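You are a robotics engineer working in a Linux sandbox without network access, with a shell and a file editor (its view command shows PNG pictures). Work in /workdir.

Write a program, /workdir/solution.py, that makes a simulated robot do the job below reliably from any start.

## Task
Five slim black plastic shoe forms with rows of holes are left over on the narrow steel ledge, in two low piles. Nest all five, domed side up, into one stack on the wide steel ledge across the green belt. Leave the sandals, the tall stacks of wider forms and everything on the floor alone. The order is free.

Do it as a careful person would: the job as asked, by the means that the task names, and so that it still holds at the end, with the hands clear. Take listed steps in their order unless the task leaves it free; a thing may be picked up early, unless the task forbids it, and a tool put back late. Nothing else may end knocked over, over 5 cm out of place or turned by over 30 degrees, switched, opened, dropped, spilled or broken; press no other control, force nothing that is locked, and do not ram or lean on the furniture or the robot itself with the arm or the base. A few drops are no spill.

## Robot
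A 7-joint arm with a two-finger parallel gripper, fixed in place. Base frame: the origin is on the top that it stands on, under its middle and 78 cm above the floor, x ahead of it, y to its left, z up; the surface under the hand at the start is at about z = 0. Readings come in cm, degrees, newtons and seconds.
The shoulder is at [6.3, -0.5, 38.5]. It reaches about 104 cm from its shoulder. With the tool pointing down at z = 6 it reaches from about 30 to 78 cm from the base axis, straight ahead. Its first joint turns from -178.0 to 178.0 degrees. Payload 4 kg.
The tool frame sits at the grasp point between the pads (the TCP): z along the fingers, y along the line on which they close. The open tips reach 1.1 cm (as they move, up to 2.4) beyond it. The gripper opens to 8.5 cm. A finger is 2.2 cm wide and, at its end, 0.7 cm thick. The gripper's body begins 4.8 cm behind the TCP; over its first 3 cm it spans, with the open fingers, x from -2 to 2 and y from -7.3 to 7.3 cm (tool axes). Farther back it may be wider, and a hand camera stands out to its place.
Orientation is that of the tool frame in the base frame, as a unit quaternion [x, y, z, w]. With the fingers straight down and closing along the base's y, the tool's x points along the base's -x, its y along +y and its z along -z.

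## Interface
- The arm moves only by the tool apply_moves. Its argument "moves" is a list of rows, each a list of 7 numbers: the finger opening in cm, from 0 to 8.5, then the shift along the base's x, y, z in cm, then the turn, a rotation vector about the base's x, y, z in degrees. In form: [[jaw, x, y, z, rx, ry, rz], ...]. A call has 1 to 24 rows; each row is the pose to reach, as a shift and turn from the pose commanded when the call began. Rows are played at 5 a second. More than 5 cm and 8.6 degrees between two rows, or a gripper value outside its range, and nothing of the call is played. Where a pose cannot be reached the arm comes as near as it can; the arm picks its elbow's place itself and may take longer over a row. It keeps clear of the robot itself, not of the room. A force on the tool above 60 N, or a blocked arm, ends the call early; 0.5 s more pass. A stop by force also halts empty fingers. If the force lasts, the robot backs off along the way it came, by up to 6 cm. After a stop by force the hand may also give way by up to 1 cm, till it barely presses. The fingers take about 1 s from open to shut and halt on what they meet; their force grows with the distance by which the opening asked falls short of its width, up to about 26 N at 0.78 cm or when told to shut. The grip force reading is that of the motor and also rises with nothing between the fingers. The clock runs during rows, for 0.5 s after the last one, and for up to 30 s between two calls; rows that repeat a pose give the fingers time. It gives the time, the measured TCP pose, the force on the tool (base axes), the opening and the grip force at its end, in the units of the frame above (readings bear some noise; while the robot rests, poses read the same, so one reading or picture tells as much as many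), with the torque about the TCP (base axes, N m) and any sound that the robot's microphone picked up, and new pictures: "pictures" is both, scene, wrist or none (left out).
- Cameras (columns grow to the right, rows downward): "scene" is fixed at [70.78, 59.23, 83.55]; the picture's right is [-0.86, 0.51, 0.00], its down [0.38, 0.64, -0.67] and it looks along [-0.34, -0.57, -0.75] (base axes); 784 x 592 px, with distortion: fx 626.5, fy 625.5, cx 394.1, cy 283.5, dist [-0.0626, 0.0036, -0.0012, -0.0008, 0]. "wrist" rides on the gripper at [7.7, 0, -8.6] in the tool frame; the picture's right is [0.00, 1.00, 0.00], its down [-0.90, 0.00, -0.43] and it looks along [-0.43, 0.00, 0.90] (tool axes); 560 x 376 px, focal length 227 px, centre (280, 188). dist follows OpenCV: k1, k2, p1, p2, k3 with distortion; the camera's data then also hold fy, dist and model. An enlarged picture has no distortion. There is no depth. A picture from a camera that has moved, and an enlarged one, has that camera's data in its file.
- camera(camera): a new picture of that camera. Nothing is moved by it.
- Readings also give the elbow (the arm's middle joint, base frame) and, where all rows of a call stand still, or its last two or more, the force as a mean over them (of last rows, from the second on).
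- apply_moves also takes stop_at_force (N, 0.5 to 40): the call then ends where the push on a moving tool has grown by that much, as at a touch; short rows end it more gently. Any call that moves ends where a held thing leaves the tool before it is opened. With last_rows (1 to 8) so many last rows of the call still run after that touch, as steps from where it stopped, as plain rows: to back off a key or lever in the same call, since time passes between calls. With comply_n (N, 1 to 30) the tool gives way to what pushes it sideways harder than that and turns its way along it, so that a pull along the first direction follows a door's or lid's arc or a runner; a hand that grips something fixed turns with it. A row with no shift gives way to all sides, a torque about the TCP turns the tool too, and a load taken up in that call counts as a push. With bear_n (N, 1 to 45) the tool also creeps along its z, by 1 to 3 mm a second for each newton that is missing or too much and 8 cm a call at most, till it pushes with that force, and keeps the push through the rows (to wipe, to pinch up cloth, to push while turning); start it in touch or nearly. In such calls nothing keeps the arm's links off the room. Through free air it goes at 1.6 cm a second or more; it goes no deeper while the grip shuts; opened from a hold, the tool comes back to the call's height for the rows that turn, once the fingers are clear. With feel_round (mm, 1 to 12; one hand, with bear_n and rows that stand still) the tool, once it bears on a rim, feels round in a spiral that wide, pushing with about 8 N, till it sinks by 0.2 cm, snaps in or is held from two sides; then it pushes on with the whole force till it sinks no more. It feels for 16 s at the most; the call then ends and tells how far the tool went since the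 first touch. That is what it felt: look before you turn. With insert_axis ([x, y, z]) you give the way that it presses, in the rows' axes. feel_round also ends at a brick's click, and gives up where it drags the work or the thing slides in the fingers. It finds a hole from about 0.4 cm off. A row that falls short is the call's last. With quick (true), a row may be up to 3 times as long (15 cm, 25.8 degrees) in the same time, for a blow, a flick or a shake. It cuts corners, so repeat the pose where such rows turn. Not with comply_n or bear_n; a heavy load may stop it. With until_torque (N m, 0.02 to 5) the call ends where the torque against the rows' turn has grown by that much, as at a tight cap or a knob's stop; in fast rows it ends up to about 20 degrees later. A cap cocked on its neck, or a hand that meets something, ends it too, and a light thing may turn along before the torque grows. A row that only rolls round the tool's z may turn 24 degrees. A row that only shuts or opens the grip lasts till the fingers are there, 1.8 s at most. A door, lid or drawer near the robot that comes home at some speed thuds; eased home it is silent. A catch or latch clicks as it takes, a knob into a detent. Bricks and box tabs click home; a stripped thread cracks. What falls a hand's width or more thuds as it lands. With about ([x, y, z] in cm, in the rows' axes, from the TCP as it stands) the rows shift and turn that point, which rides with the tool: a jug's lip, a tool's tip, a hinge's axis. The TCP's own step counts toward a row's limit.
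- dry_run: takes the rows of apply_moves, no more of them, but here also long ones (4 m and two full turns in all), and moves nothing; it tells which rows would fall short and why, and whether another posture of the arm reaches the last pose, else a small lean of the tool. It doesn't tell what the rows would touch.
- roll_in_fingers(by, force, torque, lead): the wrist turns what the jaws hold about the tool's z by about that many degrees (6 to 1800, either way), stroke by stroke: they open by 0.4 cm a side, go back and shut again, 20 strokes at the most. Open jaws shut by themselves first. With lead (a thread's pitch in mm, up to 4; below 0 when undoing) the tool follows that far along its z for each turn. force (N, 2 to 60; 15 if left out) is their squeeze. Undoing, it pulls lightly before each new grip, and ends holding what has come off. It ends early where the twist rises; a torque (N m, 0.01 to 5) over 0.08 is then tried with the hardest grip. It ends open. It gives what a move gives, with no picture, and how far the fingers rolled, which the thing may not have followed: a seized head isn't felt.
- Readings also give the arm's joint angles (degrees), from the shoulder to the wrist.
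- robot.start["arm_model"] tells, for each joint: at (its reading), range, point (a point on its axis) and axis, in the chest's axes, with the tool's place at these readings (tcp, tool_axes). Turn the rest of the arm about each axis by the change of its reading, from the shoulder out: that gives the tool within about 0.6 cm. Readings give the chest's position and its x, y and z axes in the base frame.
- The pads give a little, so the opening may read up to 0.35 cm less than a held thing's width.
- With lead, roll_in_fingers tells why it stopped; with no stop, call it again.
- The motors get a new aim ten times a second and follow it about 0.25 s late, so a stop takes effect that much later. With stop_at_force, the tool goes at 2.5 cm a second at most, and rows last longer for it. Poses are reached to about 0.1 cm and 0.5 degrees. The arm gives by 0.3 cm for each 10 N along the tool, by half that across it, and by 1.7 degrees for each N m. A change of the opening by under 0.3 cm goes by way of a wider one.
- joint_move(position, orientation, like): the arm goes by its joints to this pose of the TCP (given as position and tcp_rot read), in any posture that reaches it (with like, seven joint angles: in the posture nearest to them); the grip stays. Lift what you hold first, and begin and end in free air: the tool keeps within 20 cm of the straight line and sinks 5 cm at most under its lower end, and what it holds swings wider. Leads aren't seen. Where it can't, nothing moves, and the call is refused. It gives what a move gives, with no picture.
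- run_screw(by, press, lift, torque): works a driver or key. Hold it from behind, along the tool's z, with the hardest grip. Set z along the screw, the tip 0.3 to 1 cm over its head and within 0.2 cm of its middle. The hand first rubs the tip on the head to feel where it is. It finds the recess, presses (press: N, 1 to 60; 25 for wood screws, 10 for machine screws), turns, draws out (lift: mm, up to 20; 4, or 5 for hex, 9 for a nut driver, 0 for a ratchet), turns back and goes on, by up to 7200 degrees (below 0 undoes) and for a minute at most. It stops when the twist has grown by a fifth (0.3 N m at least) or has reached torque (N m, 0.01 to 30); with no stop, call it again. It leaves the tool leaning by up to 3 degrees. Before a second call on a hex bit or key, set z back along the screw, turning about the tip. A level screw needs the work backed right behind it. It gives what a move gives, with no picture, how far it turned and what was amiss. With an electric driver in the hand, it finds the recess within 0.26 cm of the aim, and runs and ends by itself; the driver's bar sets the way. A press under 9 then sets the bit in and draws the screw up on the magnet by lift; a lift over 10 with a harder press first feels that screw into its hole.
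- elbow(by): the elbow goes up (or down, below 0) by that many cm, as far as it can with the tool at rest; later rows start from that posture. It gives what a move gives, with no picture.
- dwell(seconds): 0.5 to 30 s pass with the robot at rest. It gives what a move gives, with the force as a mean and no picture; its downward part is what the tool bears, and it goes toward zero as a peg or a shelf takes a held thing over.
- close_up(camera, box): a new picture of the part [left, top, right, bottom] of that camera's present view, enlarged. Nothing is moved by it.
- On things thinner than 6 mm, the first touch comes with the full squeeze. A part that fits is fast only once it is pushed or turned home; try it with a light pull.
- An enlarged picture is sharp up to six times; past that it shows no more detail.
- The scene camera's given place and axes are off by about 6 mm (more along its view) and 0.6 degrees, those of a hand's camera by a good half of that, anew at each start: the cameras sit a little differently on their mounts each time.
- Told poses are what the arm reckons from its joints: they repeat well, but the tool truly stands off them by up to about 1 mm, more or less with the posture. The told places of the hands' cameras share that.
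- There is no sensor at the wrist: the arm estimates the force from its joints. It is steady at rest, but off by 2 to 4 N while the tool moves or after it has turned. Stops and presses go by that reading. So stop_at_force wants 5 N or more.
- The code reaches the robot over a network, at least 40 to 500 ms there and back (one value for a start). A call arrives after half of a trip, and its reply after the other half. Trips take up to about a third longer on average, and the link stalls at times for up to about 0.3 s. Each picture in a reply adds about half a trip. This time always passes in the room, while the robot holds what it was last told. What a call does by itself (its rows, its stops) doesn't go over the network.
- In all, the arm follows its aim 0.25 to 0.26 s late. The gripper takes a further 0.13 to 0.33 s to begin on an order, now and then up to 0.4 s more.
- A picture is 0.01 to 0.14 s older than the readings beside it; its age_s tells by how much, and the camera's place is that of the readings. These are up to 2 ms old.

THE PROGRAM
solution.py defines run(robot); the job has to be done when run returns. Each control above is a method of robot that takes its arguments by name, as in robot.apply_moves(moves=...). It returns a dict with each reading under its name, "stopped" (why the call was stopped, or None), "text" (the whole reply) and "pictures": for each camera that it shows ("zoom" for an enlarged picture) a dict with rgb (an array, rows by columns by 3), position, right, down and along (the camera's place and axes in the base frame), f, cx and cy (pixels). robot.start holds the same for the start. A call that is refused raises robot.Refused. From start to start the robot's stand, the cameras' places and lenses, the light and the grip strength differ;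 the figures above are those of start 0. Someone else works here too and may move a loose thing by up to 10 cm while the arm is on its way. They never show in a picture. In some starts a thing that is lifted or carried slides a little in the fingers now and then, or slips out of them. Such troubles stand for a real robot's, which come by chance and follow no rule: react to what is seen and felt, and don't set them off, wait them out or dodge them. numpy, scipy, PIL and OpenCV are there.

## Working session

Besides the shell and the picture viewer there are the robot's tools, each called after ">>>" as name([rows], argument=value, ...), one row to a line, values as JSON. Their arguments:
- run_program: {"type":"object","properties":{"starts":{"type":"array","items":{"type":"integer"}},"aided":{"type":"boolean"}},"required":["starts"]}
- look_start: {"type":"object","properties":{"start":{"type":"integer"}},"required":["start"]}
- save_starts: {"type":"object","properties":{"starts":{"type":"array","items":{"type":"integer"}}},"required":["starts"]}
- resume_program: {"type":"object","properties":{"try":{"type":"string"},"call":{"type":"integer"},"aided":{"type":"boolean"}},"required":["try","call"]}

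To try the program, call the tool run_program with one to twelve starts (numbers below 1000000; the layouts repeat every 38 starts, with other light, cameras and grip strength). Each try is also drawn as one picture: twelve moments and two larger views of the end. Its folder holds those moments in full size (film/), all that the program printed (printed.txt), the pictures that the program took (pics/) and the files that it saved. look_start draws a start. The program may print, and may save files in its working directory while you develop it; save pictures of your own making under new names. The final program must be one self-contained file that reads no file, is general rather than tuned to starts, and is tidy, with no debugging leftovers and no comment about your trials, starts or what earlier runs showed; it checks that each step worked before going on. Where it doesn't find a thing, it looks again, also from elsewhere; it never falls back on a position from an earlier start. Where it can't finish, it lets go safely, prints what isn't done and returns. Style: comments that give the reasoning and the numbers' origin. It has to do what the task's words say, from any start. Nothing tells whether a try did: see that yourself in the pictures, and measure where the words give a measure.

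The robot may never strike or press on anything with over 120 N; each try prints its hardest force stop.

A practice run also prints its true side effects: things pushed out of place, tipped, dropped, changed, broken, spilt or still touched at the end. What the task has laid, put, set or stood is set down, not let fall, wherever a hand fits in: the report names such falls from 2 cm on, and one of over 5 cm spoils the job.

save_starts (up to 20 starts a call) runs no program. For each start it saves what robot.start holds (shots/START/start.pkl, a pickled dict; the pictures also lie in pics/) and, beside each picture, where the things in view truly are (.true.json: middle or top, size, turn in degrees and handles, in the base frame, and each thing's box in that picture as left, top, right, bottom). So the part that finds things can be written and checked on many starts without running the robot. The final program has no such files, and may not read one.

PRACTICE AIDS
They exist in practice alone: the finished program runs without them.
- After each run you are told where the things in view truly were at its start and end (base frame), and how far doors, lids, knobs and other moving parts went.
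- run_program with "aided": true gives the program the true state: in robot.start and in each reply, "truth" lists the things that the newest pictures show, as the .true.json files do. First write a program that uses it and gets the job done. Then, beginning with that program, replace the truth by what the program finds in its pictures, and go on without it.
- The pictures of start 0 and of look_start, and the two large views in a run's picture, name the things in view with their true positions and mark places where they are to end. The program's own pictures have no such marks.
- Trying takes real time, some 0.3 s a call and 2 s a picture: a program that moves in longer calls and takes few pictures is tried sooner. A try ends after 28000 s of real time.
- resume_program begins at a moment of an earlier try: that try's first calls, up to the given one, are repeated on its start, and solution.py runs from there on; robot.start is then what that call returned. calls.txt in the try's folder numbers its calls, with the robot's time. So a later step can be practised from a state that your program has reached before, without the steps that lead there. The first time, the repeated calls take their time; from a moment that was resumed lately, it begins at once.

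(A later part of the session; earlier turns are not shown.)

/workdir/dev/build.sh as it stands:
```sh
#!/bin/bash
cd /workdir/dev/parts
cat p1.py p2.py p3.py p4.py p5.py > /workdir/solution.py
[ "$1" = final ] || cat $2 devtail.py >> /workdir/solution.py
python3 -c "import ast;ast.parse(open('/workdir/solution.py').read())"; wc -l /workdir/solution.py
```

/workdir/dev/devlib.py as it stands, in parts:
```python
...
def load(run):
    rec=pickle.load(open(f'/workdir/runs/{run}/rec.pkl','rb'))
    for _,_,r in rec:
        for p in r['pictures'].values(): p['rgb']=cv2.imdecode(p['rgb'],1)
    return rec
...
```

```bash
cd /workdir; sed -n 165,196p runs/032_start115/log.txt | cut -c1-230; python3 - <<'EOF'
import sys; sys.path.insert(0,'dev')
from devlib import *
rec=load('032_start115')
for k in (94,95,96,97,98):
    n,a,r=rec[k]; print(k+1,{x:y for x,y in a.items() if x!='moves'}); print(np.array(a['moves'])[[0,1,2,3,-1] if len(a['moves'])>3 else slice(None)]); print(r['text'][:700])
EOF
sed -n 165,200p runs/032_start113/log.txt | cut -c1-200
```

```text
      #92 apply2 t281.4 p[38.15, 38.28, 11.44] w8.53 f[-0.9, 1.8, 1.7] J7 58 el[28.0, 22.0, 67.0] PIC  
< close_look P(38.1,38.3,0.0 h-65 t0 n2.00 s0.96) | [P(56.5,57.3,0.0 h2 t0 n2.00 s1.00) P(61.1,-23.0,0.0 h157 t0 n1.00 s1.00) P(38.1,38.3,0.0 h-65 t0 n2.00 s0.96)]
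< count_by_touch P(38.1,38.3,0.0 h-65 t0 n2.00 s0.96) | [P(56.5,57.3,0.0 h2 t0 n2.00 s1.00) P(61.1,-23.0,0.0 h157 t0 n1.00 s1.00) P(38.1,38.3,0.0 h-65 t0 n2.00 s0.96)]
> pick [P(38.1,38.3,0.0 h-65 t0 n2.00 s0.96)]
      #93 apply1 t283.6 p[37.41, 39.96, 11.44] w8.53 f[-0.4, 1.1, 0.8] J7 56 el[28.0, 23.0, 67.0]  
      #94 apply20 t288.4 p[37.35, 39.82, 1.9] w8.53 f[-1.1, -0.7, -0.8] J7 55 el[30.0, 26.0, 60.0]  
      #95 apply3 t291.2 p[37.36, 39.84, 1.95] w7.41 f[-2.0, -0.8, 1.3] J7 55 el[30.0, 26.0, 60.0]  
< pick P(-1.7,0.0,1.3 h180 t180 n1.00 s0.00) | [P(56.5,57.3,0.0 h2 t0 n2.00 s1.00) P(61.1,-23.0,0.0 h157 t0 n1.00 s1.00) P(38.1,38.3,0.0 h-65 t0 n1.00 s0.00)]
> deliver [P(-1.7,0.0,1.3 h180 t180 n1.00 s0.00) P(46.8,-17.0,0.0 h157 t0 n1.00 s0.00) P(61.1,-23.0,0.0 h157 t0 n1.00 s1.00)]
> carry [P(-1.7,0.0,1.3 h180 t180 n1.00 s0.00) P(46.8,-17.0,0.0 h157 t0 n1.00 s0.00)]
      #96 apply22 t296.5 p[38.12, 11.61, 3.72] w6.29 f[-0.1, -0.3, 1.8] J7 17 el[36.0, 10.0, 66.0]  
      #97 apply18 t301.0 p[48.32, -17.75, 3.83] w6.29 f[2.0, -2.0, 0.8] J7 20 el[39.0, -9.0, 63.0]  
< carry True | [P(56.5,57.3,0.0 h2 t0 n2.00 s1.00) P(61.1,-23.0,0.0 h157 t0 n1.00 s1.00) P(38.1,38.3,0.0 h-65 t0 n1.00 s0.00)]
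> nest [P(-1.7,0.0,1.3 h180 t180 n1.00 s0.00) P(61.1,-23.0,0.0 h157 t0 n1.00 s1.00)]
< nest False | [P(56.5,57.3,0.0 h2 t0 n2.00 s1.00) P(61.1,-23.0,0.0 h157 t0 n1.00 s1.00) P(38.1,38.3,0.0 h-65 t0 n1.00 s0.00)]
> let_go []
      #98 apply13 t302.5 p[48.36, -17.67, 3.5] w6.03 f[-0.6, -0.6, 1.0] J7 20 el[39.0, -9.0, 63.0] stopped in row 4: the force on the tool passed its limit at 60 N (the  
      #99 apply3 t304.5 p[48.35, -17.69, 3.5] w7.52 f[-0.2, -0.8, 0.3] J7 20 el[39.0, -9.0, 63.0]  
      #100 apply2 t305.9 p[48.4, -17.68, 8.5] w7.52 f[-0.2, -0.9, 1.2] J7 18 el[36.0, -8.0, 67.0]  
      #101 apply3 t307.7 p[48.42, -17.7, 8.49] w8.53 f[-0.2, -1.3, 1.7] J7 18 el[36.0, -8.0, 67.0]  
< let_go None | [P(56.5,57.3,0.0 h2 t0 n2.00 s1.00) P(61.1,-23.0,0.0 h157 t0 n1.00 s1.00) P(38.1,38.3,0.0 h-65 t0 n1.00 s0.00)]
> sort_out [[48.4, -17.7, 8.5]]
      #102 apply19 t312.3 p[44.21, -27.8, 22.0] w8.53 f[-4.8, 0.6, -2.1] J7 -38 el[31.0, -11.0, 70.0] PIC  
      #103 apply17 t316.7 p[48.75, -17.87, 23.12] w8.53 f[-1.9, 1.5, -1.0] J7 18 el[24.0, -3.0, 77.0] PIC  
      #104 apply17 t321.0 p[52.65, -7.54, 22.03] w8.53 f[-2.6, 2.0, 1.4] J7 62 el[31.0, 1.0, 72.0] PIC  
< sort_out None | [P(56.5,57.3,0.0 h2 t0 n2.00 s1.00) P(38.1,38.3,0.0 h-65 t0 n1.00 s0.00) P(46.5,-17.0,0.0 h158 t0 n1.00 s0.99) P(61.1,-23.0,0.0 h157 t0 n1.00 s1.00)]
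< deliver None | [P(56.5,57.3,0.0 h2 t0 n2.00 s1.00) P(38.1,38.3,0.0 h-65 t0 n1.00 s0.00) P(46.5,-17.0,0.0 h158 t0 n1.00 s0.99) P(61.1,-23.0,0.0 h157 t0 n1.00 s1.00)]
< move_one None | [P(56.5,57.3,0.0 h2 t0 n2.00 s1.00) P(38.1,38.3,0.0 h-65 t0 n1.00 s0.00) P(46.5,-17.0,0.0 h158 t0 n1.00 s0.99) P(61.1,-23.0,0.0 h157 t0 n1.00 s1.00)]
> move_one [P(46.5,-17.0,0.0 h158 t0 n1.00 s0.99) P(46.8,-17.0,0.0 h157 t0 n1.00 s0.00) P(61.1,-23.0,0.0 h157 t0 n1.00 s1.00)]
      #105 apply17 t326.4 p[47.04, -17.26, 36.06] w8.53 f[-0.9, 0.4, -2.5] J7 7 el[13.0, -1.0, 80.0] PIC  
      #106 apply2 t327.7 p[47.05, -17.26, 36.05] w8.53 f[-0.8, 0.6, -2.3] J7 7 el[13.0, -1.0, 80.0] PIC  
> count_by_touch [P(46.5,-17.0,0.0 h158 t0 n1.00 s0.99)]
95 {}
[[5. 0. 0. 0. 0. 0. 0.]
 [5. 0. 0. 0. 0. 0. 0.]
 [5. 0. 0. 0. 0. 0. 0.]]
clock: 291.2
position: [37.36, 39.84, 1.95]
tcp_rot: [0.537, 0.843, -0.003, -0.001]
contact_force: [-2.0, -0.8, 1.3]
mean force: [-1.25, -0.52, -0.79]
ft_torque: [-0.18, -0.08, 0.18]
gripper_width: 7.41
finger_force: 41.9
joint angles: [47.9, 58.8, -6.1, 92.8, 10.6, 29.3, 54.6]
elbow: [30.48, 26.3, 60.31]
joints allow a turn about the tool's z of: [290.0, -160.0]
chest position: [0.02, -0.01, 38.5]
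chest axes: [[1.0, 0.0, 0.0], [0.0, 1.0, 0.0], [0.0, 0.0, 1.0]]
96 {}
[[  5.     0.     0.     2.52   0.     0.     0.  ]
 [  5.     0.     0.     5.03   0.     0.     0.  ]
 [  5.    -0.82  -1.71   5.03   0.    -0.    -5.76]
 [  5.    -1.83  -3.17   5.03  -0.    -0.   -11.18]
 [  5.     0.79 -28.3    1.89   0.    -0.   -95.55]]
clock: 296.5
position: [38.12, 11.61, 3.72]
tcp_rot: [0.985, 0.17, 0.0, -0.003]
contact_force: [-0.1, -0.3, 1.8]
ft_torque: [-0.26, 0.22, 0.13]
gripper_width: 6.29
finger_force: 40.6
joint angles: [20.3, 49.1, 1.3, 126.7, -16.6, 4.3, 16.7]
elbow: [36.0, 10.49, 65.99]
joints allow a turn about the tool's z of: [250.0, -250.0]
chest position: [0.02, -0.01, 38.5]
chest axes: [[1.0, 0.0, 0.0], [0.0, 1.0, 0.0], [0.0, 0.0, 1.0]]
97 {}
[[  5.     1.23  -1.73   0.12  -0.03   0.14  -3.39]
 [  5.     2.6   -3.27   0.12  -0.03   0.14  -6.37]
 [  5.     4.02  -4.75   0.12  -0.03   0.14  -9.15]
 [  5.     5.44  -6.24   0.12  -0.02   0.15 -11.75]
 [  5.    10.25 -29.33   0.12   0.02   0.15 -42.63]]
clock: 301.0
position: [48.32, -17.75, 3.83]
tcp_rot: [0.98, -0.2, -0.003, -0.002]
contact_force: [2.0, -2.0, 0.8]
ft_torque: [0.16, 0.3, -0.24]
gripper_width: 6.29
finger_force: 40.6
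joint angles: [-15.1, 53.5, 11.9, 103.8, -23.1, 25.5, 20.3]
elbow: [38.6, -9.39, 63.4]
joints allow a turn about the tool's z of: [230.0, -230.0]
chest position: [0.02, -0.01, 38.5]
chest axes: [[1.0, 0.0, 0.0], [0.0, 1.0, 0.0], [0.0, 0.0, 1.0]]
98 {'stop_at_force': 6.0}
[[ 5.    0.    0.   -0.29  0.    0.    0.  ]
 [ 5.    0.    0.   -0.59  0.    0.    0.  ]
 [ 5.    0.    0.   -0.88  0.    0.    0.  ]
 [ 5.    0.    0.   -1.18  0.    0.    0.  ]
 [ 5.    0.    0.   -3.83  0.    0.    0.  ]]
clock: 302.5
position: [48.36, -17.67, 3.5]
tcp_rot: [0.98, -0.2, -0.004, 0.0]
contact_force: [-0.6, -0.6, 1.0]
ft_torque: [0.22, -0.02, 0.23]
gripper_width: 6.03
finger_force: 36.9
joint angles: [-14.8, 54.0, 12.0, 103.9, -23.2, 24.9, 20.1]
elbow: [38.82, -9.29, 63.11]
joints allow a turn about the tool's z of: [230.0, -230.0]
chest position: [0.02, -0.01, 38.5]
chest axes: [[1.0, 0.0, 0.0], [0.0, 1.0, 0.0], [0.0, 0.0, 1.0]]
stops so far: 1, the hardest at 60 N
stopped in row 4: the force on the tool passed its limit at 60 N (the readings are from after the stop); the commanded pose is now the measured one
99 {}
[[7.53 0.   0.   0.   0.   0.   0.  ]
 [7.53 0.   0.   0.   0.   0.   0.  ]
 [7.53 0.   0.   0.   0.   0.   0.  ]]
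clock: 304.5
position: [48.35, -17.69, 3.5]
tcp_rot: [0.98, -0.201, -0.004, 0.001]
contact_force: [-0.2, -0.8, 0.3]
mean force: [-0.22, -0.78, 0.39]
ft_torque: [0.18, 0.02, 0.26]
gripper_width: 7.52
finger_force: 0.1
joint angles: [-14.8, 54.0, 12.0, 103.9, -23.2, 24.9, 20.0]
elbow: [38.8, -9.19, 63.1]
joints allow a turn about the tool's z of: [230.0, -230.0]
chest position: [0.02, -0.01, 38.5]
chest axes: [[1.0, 0.0, 0.0], [0.0, 1.0, 0.0], [0.0, 0.0, 1.0]]
stops so far: 1, the hardest at 60 N
      #88 apply5 t224.0 p[39.25, 39.8, 4.84] w7.28 f[-0.5, 1.4, -0.2] J7 24 el[24.0, 30.0, 62.0] PIC  
> lined_up [P(-1.8,0.0,1.5 h-180 t177 n1.00 s0.00) P(44.3,46.2,0.0 h-128 t0 n2.00 s0.96)]
< lined_up True | [P(63.6,-15.0,0.0 h-178 t0 n2.00 s0.99) P(44.3,46.2,0.0 h-128 t0 n2.00 s0.96)]
      #89 apply6 t226.5 p[45.52, 47.85, 4.97] w5.80 f[-0.8, 0.5, 3.2] J7 18 el[26.0, 33.0, 56.0]  
      #90 apply8 t227.7 p[45.58, 47.91, 4.96] w5.80 f[-0.9, 1.2, 1.2] J7 18 el[26.0, 33.0, 56.0] stopped in row 3: the force on the tool changed by as much as was aske 
< nest True | [P(63.6,-15.0,0.0 h-178 t0 n2.00 s0.99) P(44.3,46.2,0.0 h-128 t0 n2.00 s0.96)]
      #91 apply3 t229.6 p[45.56, 47.88, 4.96] w8.48 f[-1.2, 0.5, -0.2] J7 18 el[26.0, 33.0, 57.0]  
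      #92 apply2 t230.6 p[45.42, 47.64, 9.93] w8.48 f[0.0, -1.2, -2.0] J7 17 el[24.0, 31.0, 60.0]  
      #93 apply3 t231.8 p[45.45, 47.67, 9.92] w8.48 f[0.3, -0.5, -1.6] J7 17 el[25.0, 31.0, 60.0]  
> count_by_touch [P(44.3,46.2,0.0 h-128 t0 n3.00 s0.00)]
> close_look [P(44.3,46.2,0.0 h-128 t0 n3.00 s0.00) arr]
      #94 apply2 t232.8 p[44.3, 46.24, 12.13] w8.48 f[0.1, 0.6, -0.2] J7 16 el[24.0, 31.0, 61.0] PIC  
      #95 apply22 t238.2 p[46.45, 49.0, 24.0] w8.48 f[-1.0, -1.1, -0.8] J7 -108 el[20.0, 33.0, 60.0]  
      #96 apply11 t241.0 p[47.22, 49.98, 12.7] w8.48 f[-0.7, -0.3, -1.8] J7 -150 el[20.0, 37.0, 53.0] PIC  
< close_look None | [P(63.6,-15.0,0.0 h-178 t0 n2.00 s0.99) P(47.2,50.0,0.0 h54 t0 n4.17 s0.80)]
< count_by_touch None | [P(63.6,-15.0,0.0 h-178 t0 n2.00 s0.99) P(47.2,50.0,0.0 h54 t0 n4.17 s0.80)]
> sort_out [[47.2, 50.0, 12.7]]
      #97 apply18 t245.6 p[55.72, 42.98, 21.94] w8.48 f[0.5, -0.8, -0.8] J7 -59 el[33.0, 26.0, 57.0] PIC  
      #98 apply17 t249.7 p[47.43, 50.35, 23.26] w8.48 f[-0.5, 0.8, 0.2] J7 20 el[19.0, 28.0, 67.0] PIC  
      #99 apply17 t253.8 p[38.78, 56.96, 21.97] w8.48 f[-1.6, 0.0, -1.4] J7 77 el[18.0, 35.0, 59.0] PIC  
< sort_out None | [P(63.6,-15.0,0.0 h-178 t0 n2.00 s0.99) P(46.9,49.5,0.0 h-125 t0 n2.00 s0.98) P(44.9,46.9,0.9 h-127 t9 n1.00 s0.99)]
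< deliver None | [P(63.6,-15.0,0.0 h-178 t0 n2.00 s0.99) P(46.9,49.5,0.0 h-125 t0 n2.00 s0.98) P(44.9,46.9,0.9 h-127 t9 n1.00 s0.99)]
< move_one None | [P(63.6,-15.0,0.0 h-178 t0 n2.00 s0.99) P(46.9,49.5,0.0 h-125 t0 n2.00 s0.98) P(44.9,46.9,0.9 h-127 t9 n1.00 s0.99)]
> move_one [P(44.9,46.9,0.9 h-127 t9 n1.00 s0.99) P(38.0,36.9,0.0 h-125 t0 n1.00 s0.00) P(46.9,49.5,0.0 h-125 t0 n2.00 s0.98)]
      #100 apply17 t268.3 p[36.46, 35.05, 36.02] w8.48 f[-0.2, 0.4, -0.4] J7 10 el[9.0, 7.0, 80.0] PIC  
      #101 apply7 t270.4 p[42.84, 44.49, 35.91] w8.48 f[-0.8, -0.7, -0.7] J7 15 el[13.0, 16.0, 77.0] PIC  
> pick [P(44.9,46.9,0.9 h-127 t9 n1.00 s0.99)]
      #102 apply7 t272.7 p[45.73, 48.43, 11.99] w8.48 f[-1.3, -0.3, 1.5] J7 13 el[24.0, 32.0, 59.0]  
      #103 apply20 t277.4 p[45.81, 48.23, 2.38] w8.48 f[0.0, 0.4, -0.4] J7 15 el[26.0, 34.0, 53.0]  
      #104 apply3 t279.2 p[45.8, 48.2, 2.46] w7.43 f[-0.3, 0.1, 0.4] J7 15 el[26.0, 34.0, 53.0]  
< pick P(-1.5,0.0,1.6 h-180 t171 n1.00 s0.00) | [P(63.6,-15.0,0.0 h-178 t0 n2.00 s0.99) P(46.9,49.5,0.0 h-125 t0 n2.00 s0.98)]
> deliver [P(-1.5,0.0,1.6 h-180 t171 n1.00 s0.00) P(38.0,36.9,0.0 h-125 t0 n1.00 s0.00) P(46.9,49.5,0.0 h-125 t0 n2.00 s0.98)]
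> carry [P(-1.5,0.0,1.6 h-180 t171 n1.00 s0.00) P(38.0,36.9,0.0 h-125 t0 n1.00 s0.00)]
      #105 apply12 t282.2 p[38.91, 38.3, 3.78] w6.36 f[1.5, -0.6, -1.0] J7 20 el[25.0, 32.0, 59.0]  
< carry True | [P(63.6,-15.0,0.0 h-178 t0 n2.00 s0.99) P(46.9,49.5,0.0 h-125 t0 n2.00 s0.98)]
> nest [P(-1.5,0.0,1.6 h-180 t171 n1.00 s0.00) P(46.9,49.5,0.0 h-125 t0 n2.00 s0.98)]
```

```bash
cd /workdir; dev/build.sh final; awk 'length>120' solution.py; python3 -m pyflakes solution.py 2>/dev/null; rm -rf dev/parts_v11; cp -r dev/parts dev/parts_v11
```

```text
1401 /workdir/solution.py
```

>>> run_program(starts=[122,123,124,125,126,127,128,129,130,131])

```text
start 122: the program ran to its end; ended at 746 s after 273 calls; force stops 0; side effects: none; picture: runs/033_start122/film.png
truly, at the start (base frame, cm): slim shoe form middle [77.6, 1.8, 3.6], turned 33.0 degrees; slim shoe form middle [77.6, 1.9, 2.9], turned 33.0 degrees; slim shoe form middle [77.6, 1.9, 2.3], turned 33.0 degrees; slim shoe form middle [63.6, -14.9, 3.0], turned 92.0 degrees; slim shoe form middle [63.6, -14.9, 2.3], turned 92.0 degrees; wide shoe form middle [50.6, -25.2, 14.0], turned 46.0 degrees; wide shoe form middle [50.7, -25.3, 13.4], turned 46.0 degrees; wide shoe form middle [50.7, -25.4, 12.8], turned 46.0 degrees; wide shoe form middle [50.8, -25.4, 12.2], turned 46.0 degrees; wide shoe form middle [50.8, -25.4, 11.6], turned 46.0 degrees; wide shoe form middle [50.9, -25.5, 11.0], turned 46.0 degrees; wide shoe form middle [44.3, -32.9, 13.4], turned 45.0 degrees; wide shoe form middle [51.0, -25.6, 10.5], turned 46.0 degrees; wide shoe form middle [44.4, -32.9, 12.8], turned 45.0 degrees; wide shoe form middle [51.1, -25.7, 9.9], turned 46.0 degrees; wide shoe form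 middle [44.4, -33.0, 12.2], turned 45.0 degrees
truly, at the end (base frame, cm): slim shoe form middle [43.7, 46.9, 2.3], turned 143.0 degrees; slim shoe form middle [43.7, 46.8, 2.9], turned 143.0 degrees; slim shoe form middle [43.6, 46.8, 3.5], turned 143.0 degrees; slim shoe form middle [43.6, 46.8, 4.1], turned 143.0 degrees; slim shoe form middle [43.6, 46.8, 4.7], turned 143.0 degrees; sandal strap middle [68.2, 25.9, 5.7], turned to -0.0 degrees (shut 0.0, open 125.0); sandal strap middle [58.3, 17.7, 5.7], turned to -0.0 degrees (shut 0.0, open 125.0); sandal middle [68.9, 24.1, 3.5], turned 28.0 degrees; sandal middle [59.8, 16.5, 3.5], turned 43.0 degrees
truly, parts that move: sandal strap turns from 0 (shut) to 125 (open) degrees: -0 at the start, -0 to -0 on the way, -0 at the end; sandal strap turns from 0 (shut) to 125 (open) degrees: -0 at the start, -0 to -0 on the way, -0 at the end; sandal strap turns from 0 (shut) to 125 (open) degrees: -0 at the start, -0 to -0 on the way, -0 at the end; sandal strap turns from 0 (shut) to 125 (open) degrees: -0 at the start, -0 to -0 on the way, -0 at the end; sandal strap turns from 0 (shut) to 125 (open) degrees: -0 at the start, -0 to -0 on the way, -0 at the end; sandal strap turns from 0 (shut) to 125 (open) degrees: -0 at the start, -0 to -0 on the way, -0 at the end; sandal strap turns from 0 (shut) to 125 (open) degrees: -0 at the start, -0 to -0 on the way, -0 at the end
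A form was held up or out of line.
A form slipped out of the fingers.
A form was held up or out of line.
A form slipped out of the fingers.
A form slipped out of the fingers.
Done: all 5 forms are nested on the wide ledge.

start 123: the program ran to its end; ended at 405 s after 161 calls; force stops 0; side effects: none; picture: runs/033_start123/film.png
truly, at the start (base frame, cm): slim shoe form middle [74.1, -1.7, 3.6], turned 33.0 degrees; wide steel ledge top [5.3, 8.8, 0.0], turned 45.0 degrees; slim shoe form middle [74.1, -1.7, 2.9], turned 33.0 degrees; slim shoe form middle [74.0, -1.7, 2.3], turned 33.0 degrees; slim shoe form middle [60.1, -18.5, 3.0], turned 92.0 degrees; slim shoe form middle [60.0, -18.5, 2.3], turned 92.0 degrees; sandal strap middle [54.7, 14.1, 5.7], turned to -0.0 degrees (shut 0.0, open 125.0); sandal strap middle [64.6, 22.4, 5.7], turned to -0.0 degrees (shut 0.0, open 125.0); sandal middle [56.3, 12.9, 3.5], turned 43.0 degrees; sandal strap middle [42.0, -1.4, 5.7], turned to -0.0 degrees (shut 0.0, open 125.0); sandal middle [65.3, 20.5, 3.5], turned 28.0 degrees; sandal middle [43.5, -2.6, 3.5], turned 43.0 degrees; sandal strap middle [35.3, -9.6, 5.7], turned to -0.0 degrees (shut 0.0, open 125.0); sandal middle [36.0, -11.5, 3.5], turned 26.0 degrees
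truly, at the end (base frame, cm): slim shoe form middle [43.8, 46.6, 2.3], turned 140.0 degrees; wide steel ledge top [5.3, 8.8, 0.0], turned 45.0 degrees; slim shoe form middle [43.8, 46.5, 2.9], turned 140.0 degrees; slim shoe form middle [43.8, 46.5, 3.5], turned 140.0 degrees; slim shoe form middle [43.8, 46.6, 4.1], turned 140.0 degrees; slim shoe form middle [43.9, 46.6, 4.8], turned 140.0 degrees; sandal strap middle [64.6, 22.4, 5.7], turned to -0.0 degrees (shut 0.0, open 125.0); sandal strap middle [54.7, 14.1, 5.7], turned to -0.0 degrees (shut 0.0, open 125.0); sandal middle [65.3, 20.5, 3.5], turned 28.0 degrees; sandal middle [56.3, 12.9, 3.5], turned 43.0 degrees
truly, parts that move: sandal strap turns from 0 (shut) to 125 (open) degrees: -0 at the start, -0 to -0 on the way, -0 at the end; sandal strap turns from 0 (shut) to 125 (open) degrees: -0 at the start, -0 to -0 on the way, -0 at the end; sandal strap turns from 0 (shut) to 125 (open) degrees: -0 at the start, -0 to -0 on the way, -0 at the end; sandal strap turns from 0 (shut) to 125 (open) degrees: -0 at the start, -0 to -0 on the way, -0 at the end; sandal strap turns from 0 (shut) to 125 (open) degrees: -0 at the start, -0 to -0 on the way, -0 at the end; sandal strap turns from 0 (shut) to 125 (open) degrees: -0 at the start, -0 to -0 on the way, -0 at the end; sandal strap turns from 0 (shut) to 125 (open) degrees: -0 at the start, -0 to -0 on the way, -0 at the end
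Done: all 5 forms are nested on the wide ledge.

start 124: the program ran to its end; ended at 380 s after 164 calls; force stops 0; side effects: none; picture: runs/033_start124/film.png
truly, at the start (base frame, cm): slim shoe form middle [42.6, 40.6, 3.6], turned -147.0 degrees; wide steel ledge top [111.4, 30.1, 0.0], turned -135.0 degrees; slim shoe form middle [42.6, 40.6, 2.9], turned -147.0 degrees; slim shoe form middle [42.6, 40.5, 2.3], turned -147.0 degrees; slim shoe form middle [56.6, 57.4, 3.0], turned -88.0 degrees; slim shoe form middle [56.6, 57.4, 2.3], turned -88.0 degrees; sandal strap middle [52.1, 16.5, 5.7], turned to -0.0 degrees (shut 0.0, open 125.0); sandal middle [51.3, 18.4, 3.5], turned -152.0 degrees; sandal strap middle [61.9, 24.8, 5.7], turned to -0.0 degrees (shut 0.0, open 125.0); sandal middle [60.4, 26.0, 3.5], turned -137.0 degrees; sandal strap middle [32.3, -5.2, 5.7], turned to -0.0 degrees (shut 0.0, open 125.0); sandal strap middle [74.7, 40.3, 5.7], turned to -0.0 degrees (shut 0.0, open 125.0); sandal middle [73.1, 41.5, 3.5], turned -137.0 degrees; sandal middle [30.6, -4.2, 3.5], turned -131.0 degrees
truly, at the end (base frame, cm): slim shoe form middle [64.5, -14.8, 2.3], turned 75.0 degrees; wide steel ledge top [111.4, 30.1, 0.0], turned -135.0 degrees; slim shoe form middle [64.5, -14.7, 2.9], turned 75.0 degrees; slim shoe form middle [64.4, -14.7, 3.5], turned 75.0 degrees; slim shoe form middle [64.5, -14.8, 4.1], turned 75.0 degrees; slim shoe form middle [64.5, -14.8, 4.8], turned 75.0 degrees; sandal strap middle [32.3, -5.2, 5.7], turned to -0.0 degrees (shut 0.0, open 125.0); sandal strap middle [52.1, 16.5, 5.7], turned to -0.0 degrees (shut 0.0, open 125.0); sandal middle [30.6, -4.2, 3.5], turned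 -131.0 degrees; sandal middle [51.3, 18.4, 3.5], turned -152.0 degrees; direction switch middle [37.8, -41.8, 8.5], turned to 0.0 degrees (shut 0.0, open 90.0); sandal strap middle [61.9, 24.8, 5.7], turned to -0.0 degrees (shut 0.0, open 125.0); sandal strap middle [23.2, -13.7, 5.7], turned to -0.0 degrees (shut 0.0, open 125.0); sandal middle [60.4, 26.0, 3.5], turned -137.0 degrees
truly, parts that move: sandal strap turns from 0 (shut) to 125 (open) degrees: -0 at the start, -0 to -0 on the way, -0 at the end; sandal strap turns from 0 (shut) to 125 (open) degrees: -0 at the start, -0 to -0 on the way, -0 at the end; sandal strap turns from 0 (shut) to 125 (open) degrees: -0 at the start, -0 to -0 on the way, -0 at the end; sandal strap turns from 0 (shut) to 125 (open) degrees: -0 at the start, -0 to -0 on the way, -0 at the end; emergency stop slides from 0 (shut) to 8 (open) mm: 0 at the start, 0 to 0 on the way, 0 at the end; direction switch turns from 0 (shut) to 90 (open) degrees: 0 at the start, 0 to 0 on the way, 0 at the end; speed dial turns from 0 (shut) to 100 (open) degrees: 50 at the start, 50 to 50 on the way, 50 at the end; stop button slides from 0 (shut) to 5 (open) mm: -0 at the start, -0 to -0 on the way, -0 at the end
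Done: all 5 forms are nested on the wide ledge.

start 125: the program ran to its end; ended at 367 s after 161 calls; force stops 0; side effects: none; picture: runs/033_start125/film.png
truly, at the start (base frame, cm): slim shoe form middle [77.6, 1.8, 3.6], turned 33.0 degrees; wide steel ledge top [8.8, 12.4, 0.0], turned 45.0 degrees; slim shoe form middle [77.6, 1.9, 2.9], turned 33.0 degrees; slim shoe form middle [77.6, 1.9, 2.3], turned 33.0 degrees; slim shoe form middle [63.6, -14.9, 3.0], turned 92.0 degrees; slim shoe form middle [63.6, -14.9, 2.3], turned 92.0 degrees; sandal strap middle [45.5, 2.1, 5.7], turned to -0.0 degrees (shut 0.0, open 125.0); sandal strap middle [38.9, -6.1, 5.7], turned to -0.0 degrees (shut 0.0, open 125.0); sandal middle [47.1, 0.9, 3.5], turned 43.0 degrees; sandal strap middle [58.3, 17.7, 5.7], turned to -0.0 degrees (shut 0.0, open 125.0); wide shoe form middle [50.6, -25.2, 14.0], turned 46.0 degrees; wide shoe form middle [50.7, -25.3, 13.4], turned 46.0 degrees; wide shoe form middle [50.7, -25.4, 12.8], turned 46.0 degrees; wide shoe form middle [50.8, -25.4, 12.2], turned 46.0 degrees; wide shoe form middle [50.8, -25.5, 11.6], turned 46.0 degrees; wide shoe form middle [50.9, -25.5, 11.0], turned 46.0 degrees
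truly, at the end (base frame, cm): slim shoe form middle [43.8, 47.2, 2.3], turned 142.0 degrees; wide steel ledge top [8.8, 12.4, 0.0], turned 45.0 degrees; slim shoe form middle [43.8, 47.2, 2.9], turned 142.0 degrees; slim shoe form middle [43.8, 47.2, 3.5], turned 142.0 degrees; slim shoe form middle [43.8, 47.3, 4.1], turned 142.0 degrees; slim shoe form middle [43.9, 47.3, 4.8], turned 142.0 degrees; sandal strap middle [68.2, 25.9, 5.7], turned to -0.0 degrees (shut 0.0, open 125.0); sandal strap middle [58.3, 17.7, 5.7], turned to -0.0 degrees (shut 0.0, open 125.0); sandal middle [68.9, 24.1, 3.5], turned 28.0 degrees; sandal middle [59.8, 16.4, 3.5], turned 43.0 degrees
truly, parts that move: sandal strap turns from 0 (shut) to 125 (open) degrees: -0 at the start, -0 to -0 on the way, -0 at the end; sandal strap turns from 0 (shut) to 125 (open) degrees: -0 at the start, -0 to -0 on the way, -0 at the end; sandal strap turns from 0 (shut) to 125 (open) degrees: -0 at the start, -0 to -0 on the way, -0 at the end; sandal strap turns from 0 (shut) to 125 (open) degrees: -0 at the start, -0 to -0 on the way, -0 at the end; sandal strap turns from 0 (shut) to 125 (open) degrees: -0 at the start, -0 to -0 on the way, -0 at the end; sandal strap turns from 0 (shut) to 125 (open) degrees: -0 at the start, -0 to -0 on the way, -0 at the end; sandal strap turns from 0 (shut) to 125 (open) degrees: -0 at the start, -0 to -0 on the way, -0 at the end; direction switch turns from 0 (shut) to 90 (open) degrees: 0 at the start, 0 to 0 on the way, 0 at the end
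Done: all 5 forms are nested on the wide ledge.

start 126: the program ran to its end; ended at 399 s after 161 calls; force stops 0; side effects: none; picture: runs/033_start126/film.png
truly, at the start (base frame, cm): slim shoe form middle [74.1, -1.7, 3.6], turned 33.0 degrees; wide steel ledge top [5.3, 8.8, 0.0], turned 45.0 degrees; slim shoe form middle [74.1, -1.7, 2.9], turned 33.0 degrees; slim shoe form middle [74.0, -1.7, 2.3], turned 33.0 degrees; slim shoe form middle [60.1, -18.5, 3.0], turned 92.0 degrees; slim shoe form middle [60.0, -18.5, 2.3], turned 92.0 degrees; sandal strap middle [54.7, 14.1, 5.7], turned to -0.0 degrees (shut 0.0, open 125.0); sandal strap middle [42.0, -1.4, 5.7], turned to -0.0 degrees (shut 0.0, open 125.0); sandal middle [56.3, 12.9, 3.5], turned 43.0 degrees; sandal middle [43.5, -2.6, 3.5], turned 43.0 degrees; sandal strap middle [35.3, -9.6, 5.7], turned to -0.0 degrees (shut 0.0, open 125.0); sandal strap middle [64.6, 22.4, 5.7], turned to -0.0 degrees (shut 0.0, open 125.0); sandal middle [36.0, -11.5, 3.5], turned 26.0 degrees; sandal middle [65.3, 20.5, 3.5], turned 28.0 degrees; wide shoe form middle [47.1, -28.8, 14.0], turned 46.0 degrees; wide shoe form middle [47.1, -28.8, 13.4], turned 46.0 degrees
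truly, at the end (base frame, cm): slim shoe form middle [43.8, 47.5, 2.3], turned 140.0 degrees; wide steel ledge top [5.3, 8.8, 0.0], turned 45.0 degrees; slim shoe form middle [43.7, 47.3, 2.9], turned 140.0 degrees; slim shoe form middle [43.7, 47.3, 3.5], turned 140.0 degrees; slim shoe form middle [43.7, 47.3, 4.1], turned 140.0 degrees; slim shoe form middle [43.7, 47.4, 4.7], turned 140.0 degrees; sandal strap middle [64.6, 22.4, 5.7], turned to -0.0 degrees (shut 0.0, open 125.0); sandal strap middle [54.7, 14.1, 5.7], turned to -0.0 degrees (shut 0.0, open 125.0); sandal middle [65.3, 20.5, 3.5], turned 28.0 degrees; sandal middle [56.3, 12.9, 3.5], turned 43.0 degrees; sandal strap middle [84.4, 44.1, 5.7], turned to -0.0 degrees (shut 0.0, open 125.0)
truly, parts that move: sandal strap turns from 0 (shut) to 125 (open) degrees: -0 at the start, -0 to -0 on the way, -0 at the end; sandal strap turns from 0 (shut) to 125 (open) degrees: -0 at the start, -0 to -0 on the way, -0 at the end; sandal strap turns from 0 (shut) to 125 (open) degrees: -0 at the start, -0 to -0 on the way, -0 at the end; sandal strap turns from 0 (shut) to 125 (open) degrees: -0 at the start, -0 to -0 on the way, -0 at the end; sandal strap turns from 0 (shut) to 125 (open) degrees: -0 at the start, -0 to -0 on the way, -0 at the end; sandal strap turns from 0 (shut) to 125 (open) degrees: -0 at the start, -0 to -0 on the way, -0 at the end; sandal strap turns from 0 (shut) to 125 (open) degrees: -0 at the start, -0 to -0 on the way, -0 at the end
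Done: all 5 forms are nested on the wide ledge.

start 127: the program ran to its end; ended at 390 s after 164 calls; force stops 0; side effects: none; picture: runs/033_start127/film.png
truly, at the start (base frame, cm): slim shoe form middle [42.6, 40.6, 3.6], turned -147.0 degrees; slim shoe form middle [42.6, 40.6, 2.9], turned -147.0 degrees; slim shoe form middle [42.6, 40.5, 2.3], turned -147.0 degrees; slim shoe form middle [56.6, 57.4, 3.0], turned -88.0 degrees; slim shoe form middle [56.6, 57.4, 2.3], turned -88.0 degrees; sandal strap middle [52.1, 16.5, 5.7], turned to -0.0 degrees (shut 0.0, open 125.0); sandal strap middle [61.9, 24.8, 5.7], turned to -0.0 degrees (shut 0.0, open 125.0); sandal middle [51.3, 18.4, 3.5], turned -152.0 degrees; sandal middle [60.4, 26.0, 3.5], turned -137.0 degrees; sandal strap middle [74.7, 40.3, 5.7], turned to -0.0 degrees (shut 0.0, open 125.0); sandal middle [73.1, 41.5, 3.5], turned -137.0 degrees; wide shoe form middle [69.6, 67.7, 14.0], turned -133.0 degrees; wide shoe form middle [69.5, 67.7, 13.4], turned -133.0 degrees; wide shoe form middle [69.5, 67.8, 12.8], turned -133.0 degrees; wide shoe form middle [69.4, 67.8, 12.2], turned -133.0 degrees; wide shoe form middle [69.4, 67.9, 11.6], turned -133.0 degrees
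truly, at the end (base frame, cm): slim shoe form middle [65.6, -10.2, 2.3], turned 80.0 degrees; slim shoe form middle [65.6, -10.2, 2.9], turned 79.0 degrees; slim shoe form middle [65.5, -10.2, 3.5], turned 79.0 degrees; slim shoe form middle [65.5, -10.2, 4.1], turned 80.0 degrees; slim shoe form middle [65.6, -10.2, 4.7], turned 80.0 degrees; sandal strap middle [52.1, 16.5, 5.7], turned to -0.0 degrees (shut 0.0, open 125.0); sandal middle [51.3, 18.4, 3.5], turned -152.0 degrees; sandal strap middle [32.3, -5.2, 5.7], turned to -0.0 degrees (shut 0.0, open 125.0); sandal strap middle [61.9, 24.8, 5.7], turned to -0.0 degrees (shut 0.0, open 125.0); sandal middle [30.6, -4.2, 3.5], turned -131.0 degrees; sandal middle [60.4, 26.0, 3.5], turned -137.0 degrees; direction switch middle [37.8, -41.8, 8.5], turned to 0.0 degrees (shut 0.0, open 90.0); sandal strap middle [23.2, -13.7, 5.7], turned to -0.0 degrees (shut 0.0, open 125.0)
truly, parts that move: sandal strap turns from 0 (shut) to 125 (open) degrees: -0 at the start, -0 to -0 on the way, -0 at the end; sandal strap turns from 0 (shut) to 125 (open) degrees: -0 at the start, -0 to -0 on the way, -0 at the end; sandal strap turns from 0 (shut) to 125 (open) degrees: -0 at the start, -0 to -0 on the way, -0 at the end; sandal strap turns from 0 (shut) to 125 (open) degrees: -0 at the start, -0 to -0 on the way, -0 at the end; emergency stop slides from 0 (shut) to 8 (open) mm: 0 at the start, 0 to 0 on the way, 0 at the end; direction switch turns from 0 (shut) to 90 (open) degrees: 0 at the start, 0 to 0 on the way, 0 at the end; speed dial turns from 0 (shut) to 100 (open) degrees: 50 at the start, 50 to 50 on the way, 50 at the end; stop button slides from 0 (shut) to 5 (open) mm: -0 at the start, -0 to -0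 on the way, -0 at the end
Done: all 5 forms are nested on the wide ledge.

start 128: the program ran to its end; ended at 400 s after 162 calls; force stops 0; side effects: none; picture: runs/033_start128/film.png
truly, at the start (base frame, cm): slim shoe form middle [77.6, 1.8, 3.6], turned 33.0 degrees; slim shoe form middle [77.6, 1.9, 2.9], turned 33.0 degrees; slim shoe form middle [77.6, 1.9, 2.3], turned 33.0 degrees; slim shoe form middle [63.6, -14.9, 3.0], turned 92.0 degrees; slim shoe form middle [63.6, -14.9, 2.3], turned 92.0 degrees; wide shoe form middle [50.6, -25.2, 14.0], turned 46.0 degrees; wide shoe form middle [50.7, -25.3, 13.4], turned 46.0 degrees; wide shoe form middle [50.7, -25.4, 12.8], turned 46.0 degrees; wide shoe form middle [50.8, -25.4, 12.2], turned 46.0 degrees; wide shoe form middle [50.8, -25.5, 11.6], turned 46.0 degrees; wide shoe form middle [50.9, -25.5, 11.0], turned 46.0 degrees; wide shoe form middle [51.0, -25.6, 10.5], turned 46.0 degrees; wide shoe form middle [51.0, -25.7, 9.9], turned 46.0 degrees; wide shoe form middle [51.1, -25.7, 9.3], turned 46.0 degrees; wide shoe form middle [51.2, -25.8, 8.7], turned 46.0 degrees; wide shoe form middle [51.3, -25.9, 8.1], turned 46.0 degrees
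truly, at the end (base frame, cm): slim shoe form middle [43.6, 47.4, 2.3], turned 143.0 degrees; slim shoe form middle [43.5, 47.3, 2.9], turned 143.0 degrees; slim shoe form middle [43.5, 47.3, 3.5], turned 143.0 degrees; slim shoe form middle [43.5, 47.3, 4.1], turned 143.0 degrees; slim shoe form middle [43.6, 47.4, 4.7], turned 143.0 degrees; sandal strap middle [68.2, 25.9, 5.7], turned to -0.0 degrees (shut 0.0, open 125.0); sandal strap middle [58.3, 17.7, 5.7], turned to -0.0 degrees (shut 0.0, open 125.0); sandal middle [68.9, 24.1, 3.5], turned 28.0 degrees; sandal middle [59.8, 16.4, 3.5], turned 43.0 degrees
truly, parts that move: sandal strap turns from 0 (shut) to 125 (open) degrees: -0 at the start, -0 to -0 on the way, -0 at the end; sandal strap turns from 0 (shut) to 125 (open) degrees: -0 at the start, -0 to -0 on the way, -0 at the end; sandal strap turns from 0 (shut) to 125 (open) degrees: -0 at the start, -0 to -0 on the way, -0 at the end; sandal strap turns from 0 (shut) to 125 (open) degrees: -0 at the start, -0 to -0 on the way, -0 at the end; sandal strap turns from 0 (shut) to 125 (open) degrees: -0 at the start, -0 to -0 on the way, -0 at the end; sandal strap turns from 0 (shut) to 125 (open) degrees: -0 at the start, -0 to -0 on the way, -0 at the end; sandal strap turns from 0 (shut) to 125 (open) degrees: -0 at the start, -0 to -0 on the way, -0 at the end
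Done: all 5 forms are nested on the wide ledge.

start 129: the program ran to its end; ended at 622 s after 254 calls; force stops 0; side effects: none; picture: runs/033_start129/film.png
truly, at the start (base frame, cm): slim shoe form middle [74.1, -1.7, 3.6], turned 33.0 degrees; slim shoe form middle [74.1, -1.7, 2.9], turned 33.0 degrees; slim shoe form middle [74.0, -1.7, 2.3], turned 33.0 degrees; slim shoe form middle [60.1, -18.5, 3.0], turned 92.0 degrees; slim shoe form middle [60.0, -18.5, 2.3], turned 92.0 degrees; sandal strap middle [42.0, -1.4, 5.7], turned to -0.0 degrees (shut 0.0, open 125.0); sandal strap middle [54.7, 14.1, 5.7], turned to -0.0 degrees (shut 0.0, open 125.0); sandal middle [43.5, -2.6, 3.5], turned 43.0 degrees; sandal middle [56.3, 12.9, 3.5], turned 43.0 degrees; sandal strap middle [35.3, -9.6, 5.7], turned to -0.0 degrees (shut 0.0, open 125.0); sandal strap middle [64.6, 22.4, 5.7], turned to -0.0 degrees (shut 0.0, open 125.0); sandal middle [36.0, -11.5, 3.5], turned 26.0 degrees; wide shoe form middle [47.1, -28.8, 14.0], turned 46.0 degrees; sandal middle [65.3, 20.5, 3.5], turned 28.0 degrees; wide shoe form middle [47.1, -28.8, 13.4], turned 46.0 degrees; wide shoe form middle [47.2, -28.9, 12.8], turned 46.0 degrees
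truly, at the end (base frame, cm): slim shoe form middle [60.1, 56.1, 2.3], turned 136.0 degrees; slim shoe form middle [42.2, 44.3, 2.3], turned 140.0 degrees; slim shoe form middle [41.2, 43.1, 2.9], turned 140.0 degrees; slim shoe form middle [40.8, 42.6, 3.3], turned 140.0 degrees; slim shoe form middle [39.6, 41.2, 3.6], turned 140.0 degrees; sandal strap middle [84.4, 44.1, 5.7], turned to -0.0 degrees (shut 0.0, open 125.0); sandal middle [86.1, 43.1, 3.5], turned 49.0 degrees; sandal strap middle [64.6, 22.4, 5.7], turned to -0.0 degrees (shut 0.0, open 125.0); sandal middle [65.3, 20.5, 3.5], turned 28.0 degrees; sandal middle [94.7, 51.0, 3.5], turned 42.0 degrees; sandal strap middle [54.7, 14.1, 5.7], turned to -0.0 degrees (shut 0.0, open 125.0); sandal middle [56.3, 12.9, 3.5], turned 43.0 degrees
truly, parts that move: sandal strap turns from 0 (shut) to 125 (open) degrees: -0 at the start, -0 to -0 on the way, -0 at the end; sandal strap turns from 0 (shut) to 125 (open) degrees: -0 at the start, -0 to -0 on the way, -0 at the end; sandal strap turns from 0 (shut) to 125 (open) degrees: -0 at the start, -0 to -0 on the way, -0 at the end; sandal strap turns from 0 (shut) to 125 (open) degrees: -0 at the start, -0 to -0 on the way, -0 at the end; sandal strap turns from 0 (shut) to 125 (open) degrees: -0 at the start, -0 to -0 on the way, -0 at the end; sandal strap turns from 0 (shut) to 125 (open) degrees: -0 at the start, -0 to -0 on the way, -0 at the end; sandal strap turns from 0 (shut) to 125 (open) degrees: -0 at the start, -0 to -0 on the way, -0 at the end; direction switch turns from 0 (shut) to 90 (open) degrees: 0 at the start, 0 to 0 on the way, 0 at the end
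A form slid in the fingers.
The stack needs a second look.
A form slipped out of the fingers.
A form slipped out of the fingers.
Stopped: no bare place to set a form down is in reach
Not done: 0 of 5 forms are nested on the wide ledge, 0 can't be found, and others are left at: [[44.0, 46.0], [60.0, 56.0]].

start 130: the program ran to its end; ended at 385 s after 165 calls; force stops 0; side effects: none; picture: runs/033_start130/film.png
truly, at the start (base frame, cm): slim shoe form middle [42.6, 40.6, 3.6], turned -147.0 degrees; wide steel ledge top [111.4, 30.1, 0.0], turned -135.0 degrees; slim shoe form middle [42.6, 40.6, 2.9], turned -147.0 degrees; slim shoe form middle [42.6, 40.5, 2.3], turned -147.0 degrees; slim shoe form middle [56.6, 57.4, 3.0], turned -88.0 degrees; slim shoe form middle [56.6, 57.4, 2.3], turned -88.0 degrees
truly, at the end (base frame, cm): slim shoe form middle [62.6, -23.2, 2.3], turned 66.0 degrees; wide steel ledge top [111.4, 30.1, 0.0], turned -135.0 degrees; slim shoe form middle [62.4, -23.1, 2.9], turned 66.0 degrees; slim shoe form middle [62.4, -23.1, 3.5], turned 66.0 degrees; slim shoe form middle [62.4, -23.1, 4.1], turned 66.0 degrees; slim shoe form middle [62.4, -23.1, 4.7], turned 66.0 degrees; emergency stop middle [44.8, -44.9, 10.0], slid to 0.0 (shut 0.0, open 0.8); direction switch middle [37.8, -41.8, 8.5], turned to 0.0 degrees (shut 0.0, open 90.0); sandal strap middle [32.3, -5.2, 5.7], turned to -0.0 degrees (shut 0.0, open 125.0); sandal middle [30.6, -4.2, 3.5], turned -131.0 degrees; speed dial middle [31.4, -48.1, 8.5], turned to 50.0 degrees (shut 0.0, open 100.0); sandal strap middle [23.2, -13.7, 5.7], turned to -0.0 degrees (shut 0.0, open 125.0); sandal strap middle [52.1, 16.5, 5.7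], turned to -0.0 degrees (shut 0.0, open 125.0); stop button middle [35.5, -54.7, 8.1], slid to -0.0 (shut 0.0, open 0.5); sandal middle [22.0, -12.1, 3.5], turned -138.0 degrees
truly, parts that move: sandal strap turns from 0 (shut) to 125 (open) degrees: -0 at the start, -0 to -0 on the way, -0 at the end; sandal strap turns from 0 (shut) to 125 (open) degrees: -0 at the start, -0 to -0 on the way, -0 at the end; emergency stop slides from 0 (shut) to 8 (open) mm: 0 at the start, 0 to 0 on the way, 0 at the end; direction switch turns from 0 (shut) to 90 (open) degrees: 0 at the start, 0 to 0 on the way, 0 at the end; speed dial turns from 0 (shut) to 100 (open) degrees: 50 at the start, 50 to 50 on the way, 50 at the end; stop button slides from 0 (shut) to 5 (open) mm: -0 at the start, -0 to -0 on the way, -0 at the end; main switch turns from 0 (shut) to 90 (open) degrees: 90 at the start, 90 to 90 on the way, 90 at the end; sandal strap turns from 0 (shut) to 125 (open) degrees: -0 at the start, -0 to -0 on the way, -0 at the end
Done: all 5 forms are nested on the wide ledge.

start 131: the program ran to its end; ended at 714 s after 281 calls; force stops 0; side effects: none; picture: runs/033_start131/film.png
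truly, at the start (base frame, cm): slim shoe form middle [77.6, 1.8, 3.6], turned 33.0 degrees; wide steel ledge top [8.8, 12.4, 0.0], turned 45.0 degrees; slim shoe form middle [77.6, 1.9, 2.9], turned 33.0 degrees; slim shoe form middle [77.6, 1.9, 2.3], turned 33.0 degrees; slim shoe form middle [63.6, -14.9, 3.0], turned 92.0 degrees; slim shoe form middle [63.6, -14.9, 2.3], turned 92.0 degrees; wide shoe form middle [50.6, -25.2, 14.0], turned 46.0 degrees; wide shoe form middle [50.7, -25.3, 13.4], turned 46.0 degrees; wide shoe form middle [50.7, -25.4, 12.8], turned 46.0 degrees; wide shoe form middle [50.8, -25.4, 12.2], turned 46.0 degrees; wide shoe form middle [50.8, -25.5, 11.6], turned 46.0 degrees; wide shoe form middle [50.9, -25.5, 11.0], turned 46.0 degrees; wide shoe form middle [51.0, -25.6, 10.5], turned 46.0 degrees; wide shoe form middle [51.0, -25.7, 9.9], turned 46.0 degrees; wide shoe form middle [51.1, -25.7, 9.3], turned 46.0 degrees; wide shoe form middle [51.2, -25.8, 8.7], turned 46.0 degrees
truly, at the end (base frame, cm): slim shoe form middle [44.6, 47.5, 2.3], turned 142.0 degrees; wide steel ledge top [8.8, 12.4, 0.0], turned 45.0 degrees; slim shoe form middle [44.5, 47.4, 4.1], turned 142.0 degrees; slim shoe form middle [44.3, 47.2, 4.7], turned 142.0 degrees; sandal strap middle [68.2, 25.9, 5.7], turned to -0.0 degrees (shut 0.0, open 125.0); sandal strap middle [58.3, 17.7, 5.7], turned to -0.0 degrees (shut 0.0, open 125.0); sandal middle [68.9, 24.1, 3.5], turned 28.0 degrees; sandal middle [59.8, 16.4, 3.5], turned 43.0 degrees
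truly, parts that move: sandal strap turns from 0 (shut) to 125 (open) degrees: -0 at the start, -0 to -0 on the way, -0 at the end; sandal strap turns from 0 (shut) to 125 (open) degrees: -0 at the start, -0 to -0 on the way, -0 at the end; sandal strap turns from 0 (shut) to 125 (open) degrees: -0 at the start, -0 to -0 on the way, -0 at the end; sandal strap turns from 0 (shut) to 125 (open) degrees: -0 at the start, -0 to -0 on the way, -0 at the end; sandal strap turns from 0 (shut) to 125 (open) degrees: -0 at the start, -0 to -0 on the way, -0 at the end; sandal strap turns from 0 (shut) to 125 (open) degrees: -0 at the start, -0 to -0 on the way, -0 at the end; sandal strap turns from 0 (shut) to 125 (open) degrees: -0 at the start, -0 to -0 on the way, -0 at the end
A form slipped out of the fingers.
A form slid in the fingers.
A form slipped out of the fingers.
A form slid in the fingers.
A form slipped out of the fingers.
Done: all 5 forms are nested on the wide ledge.
```

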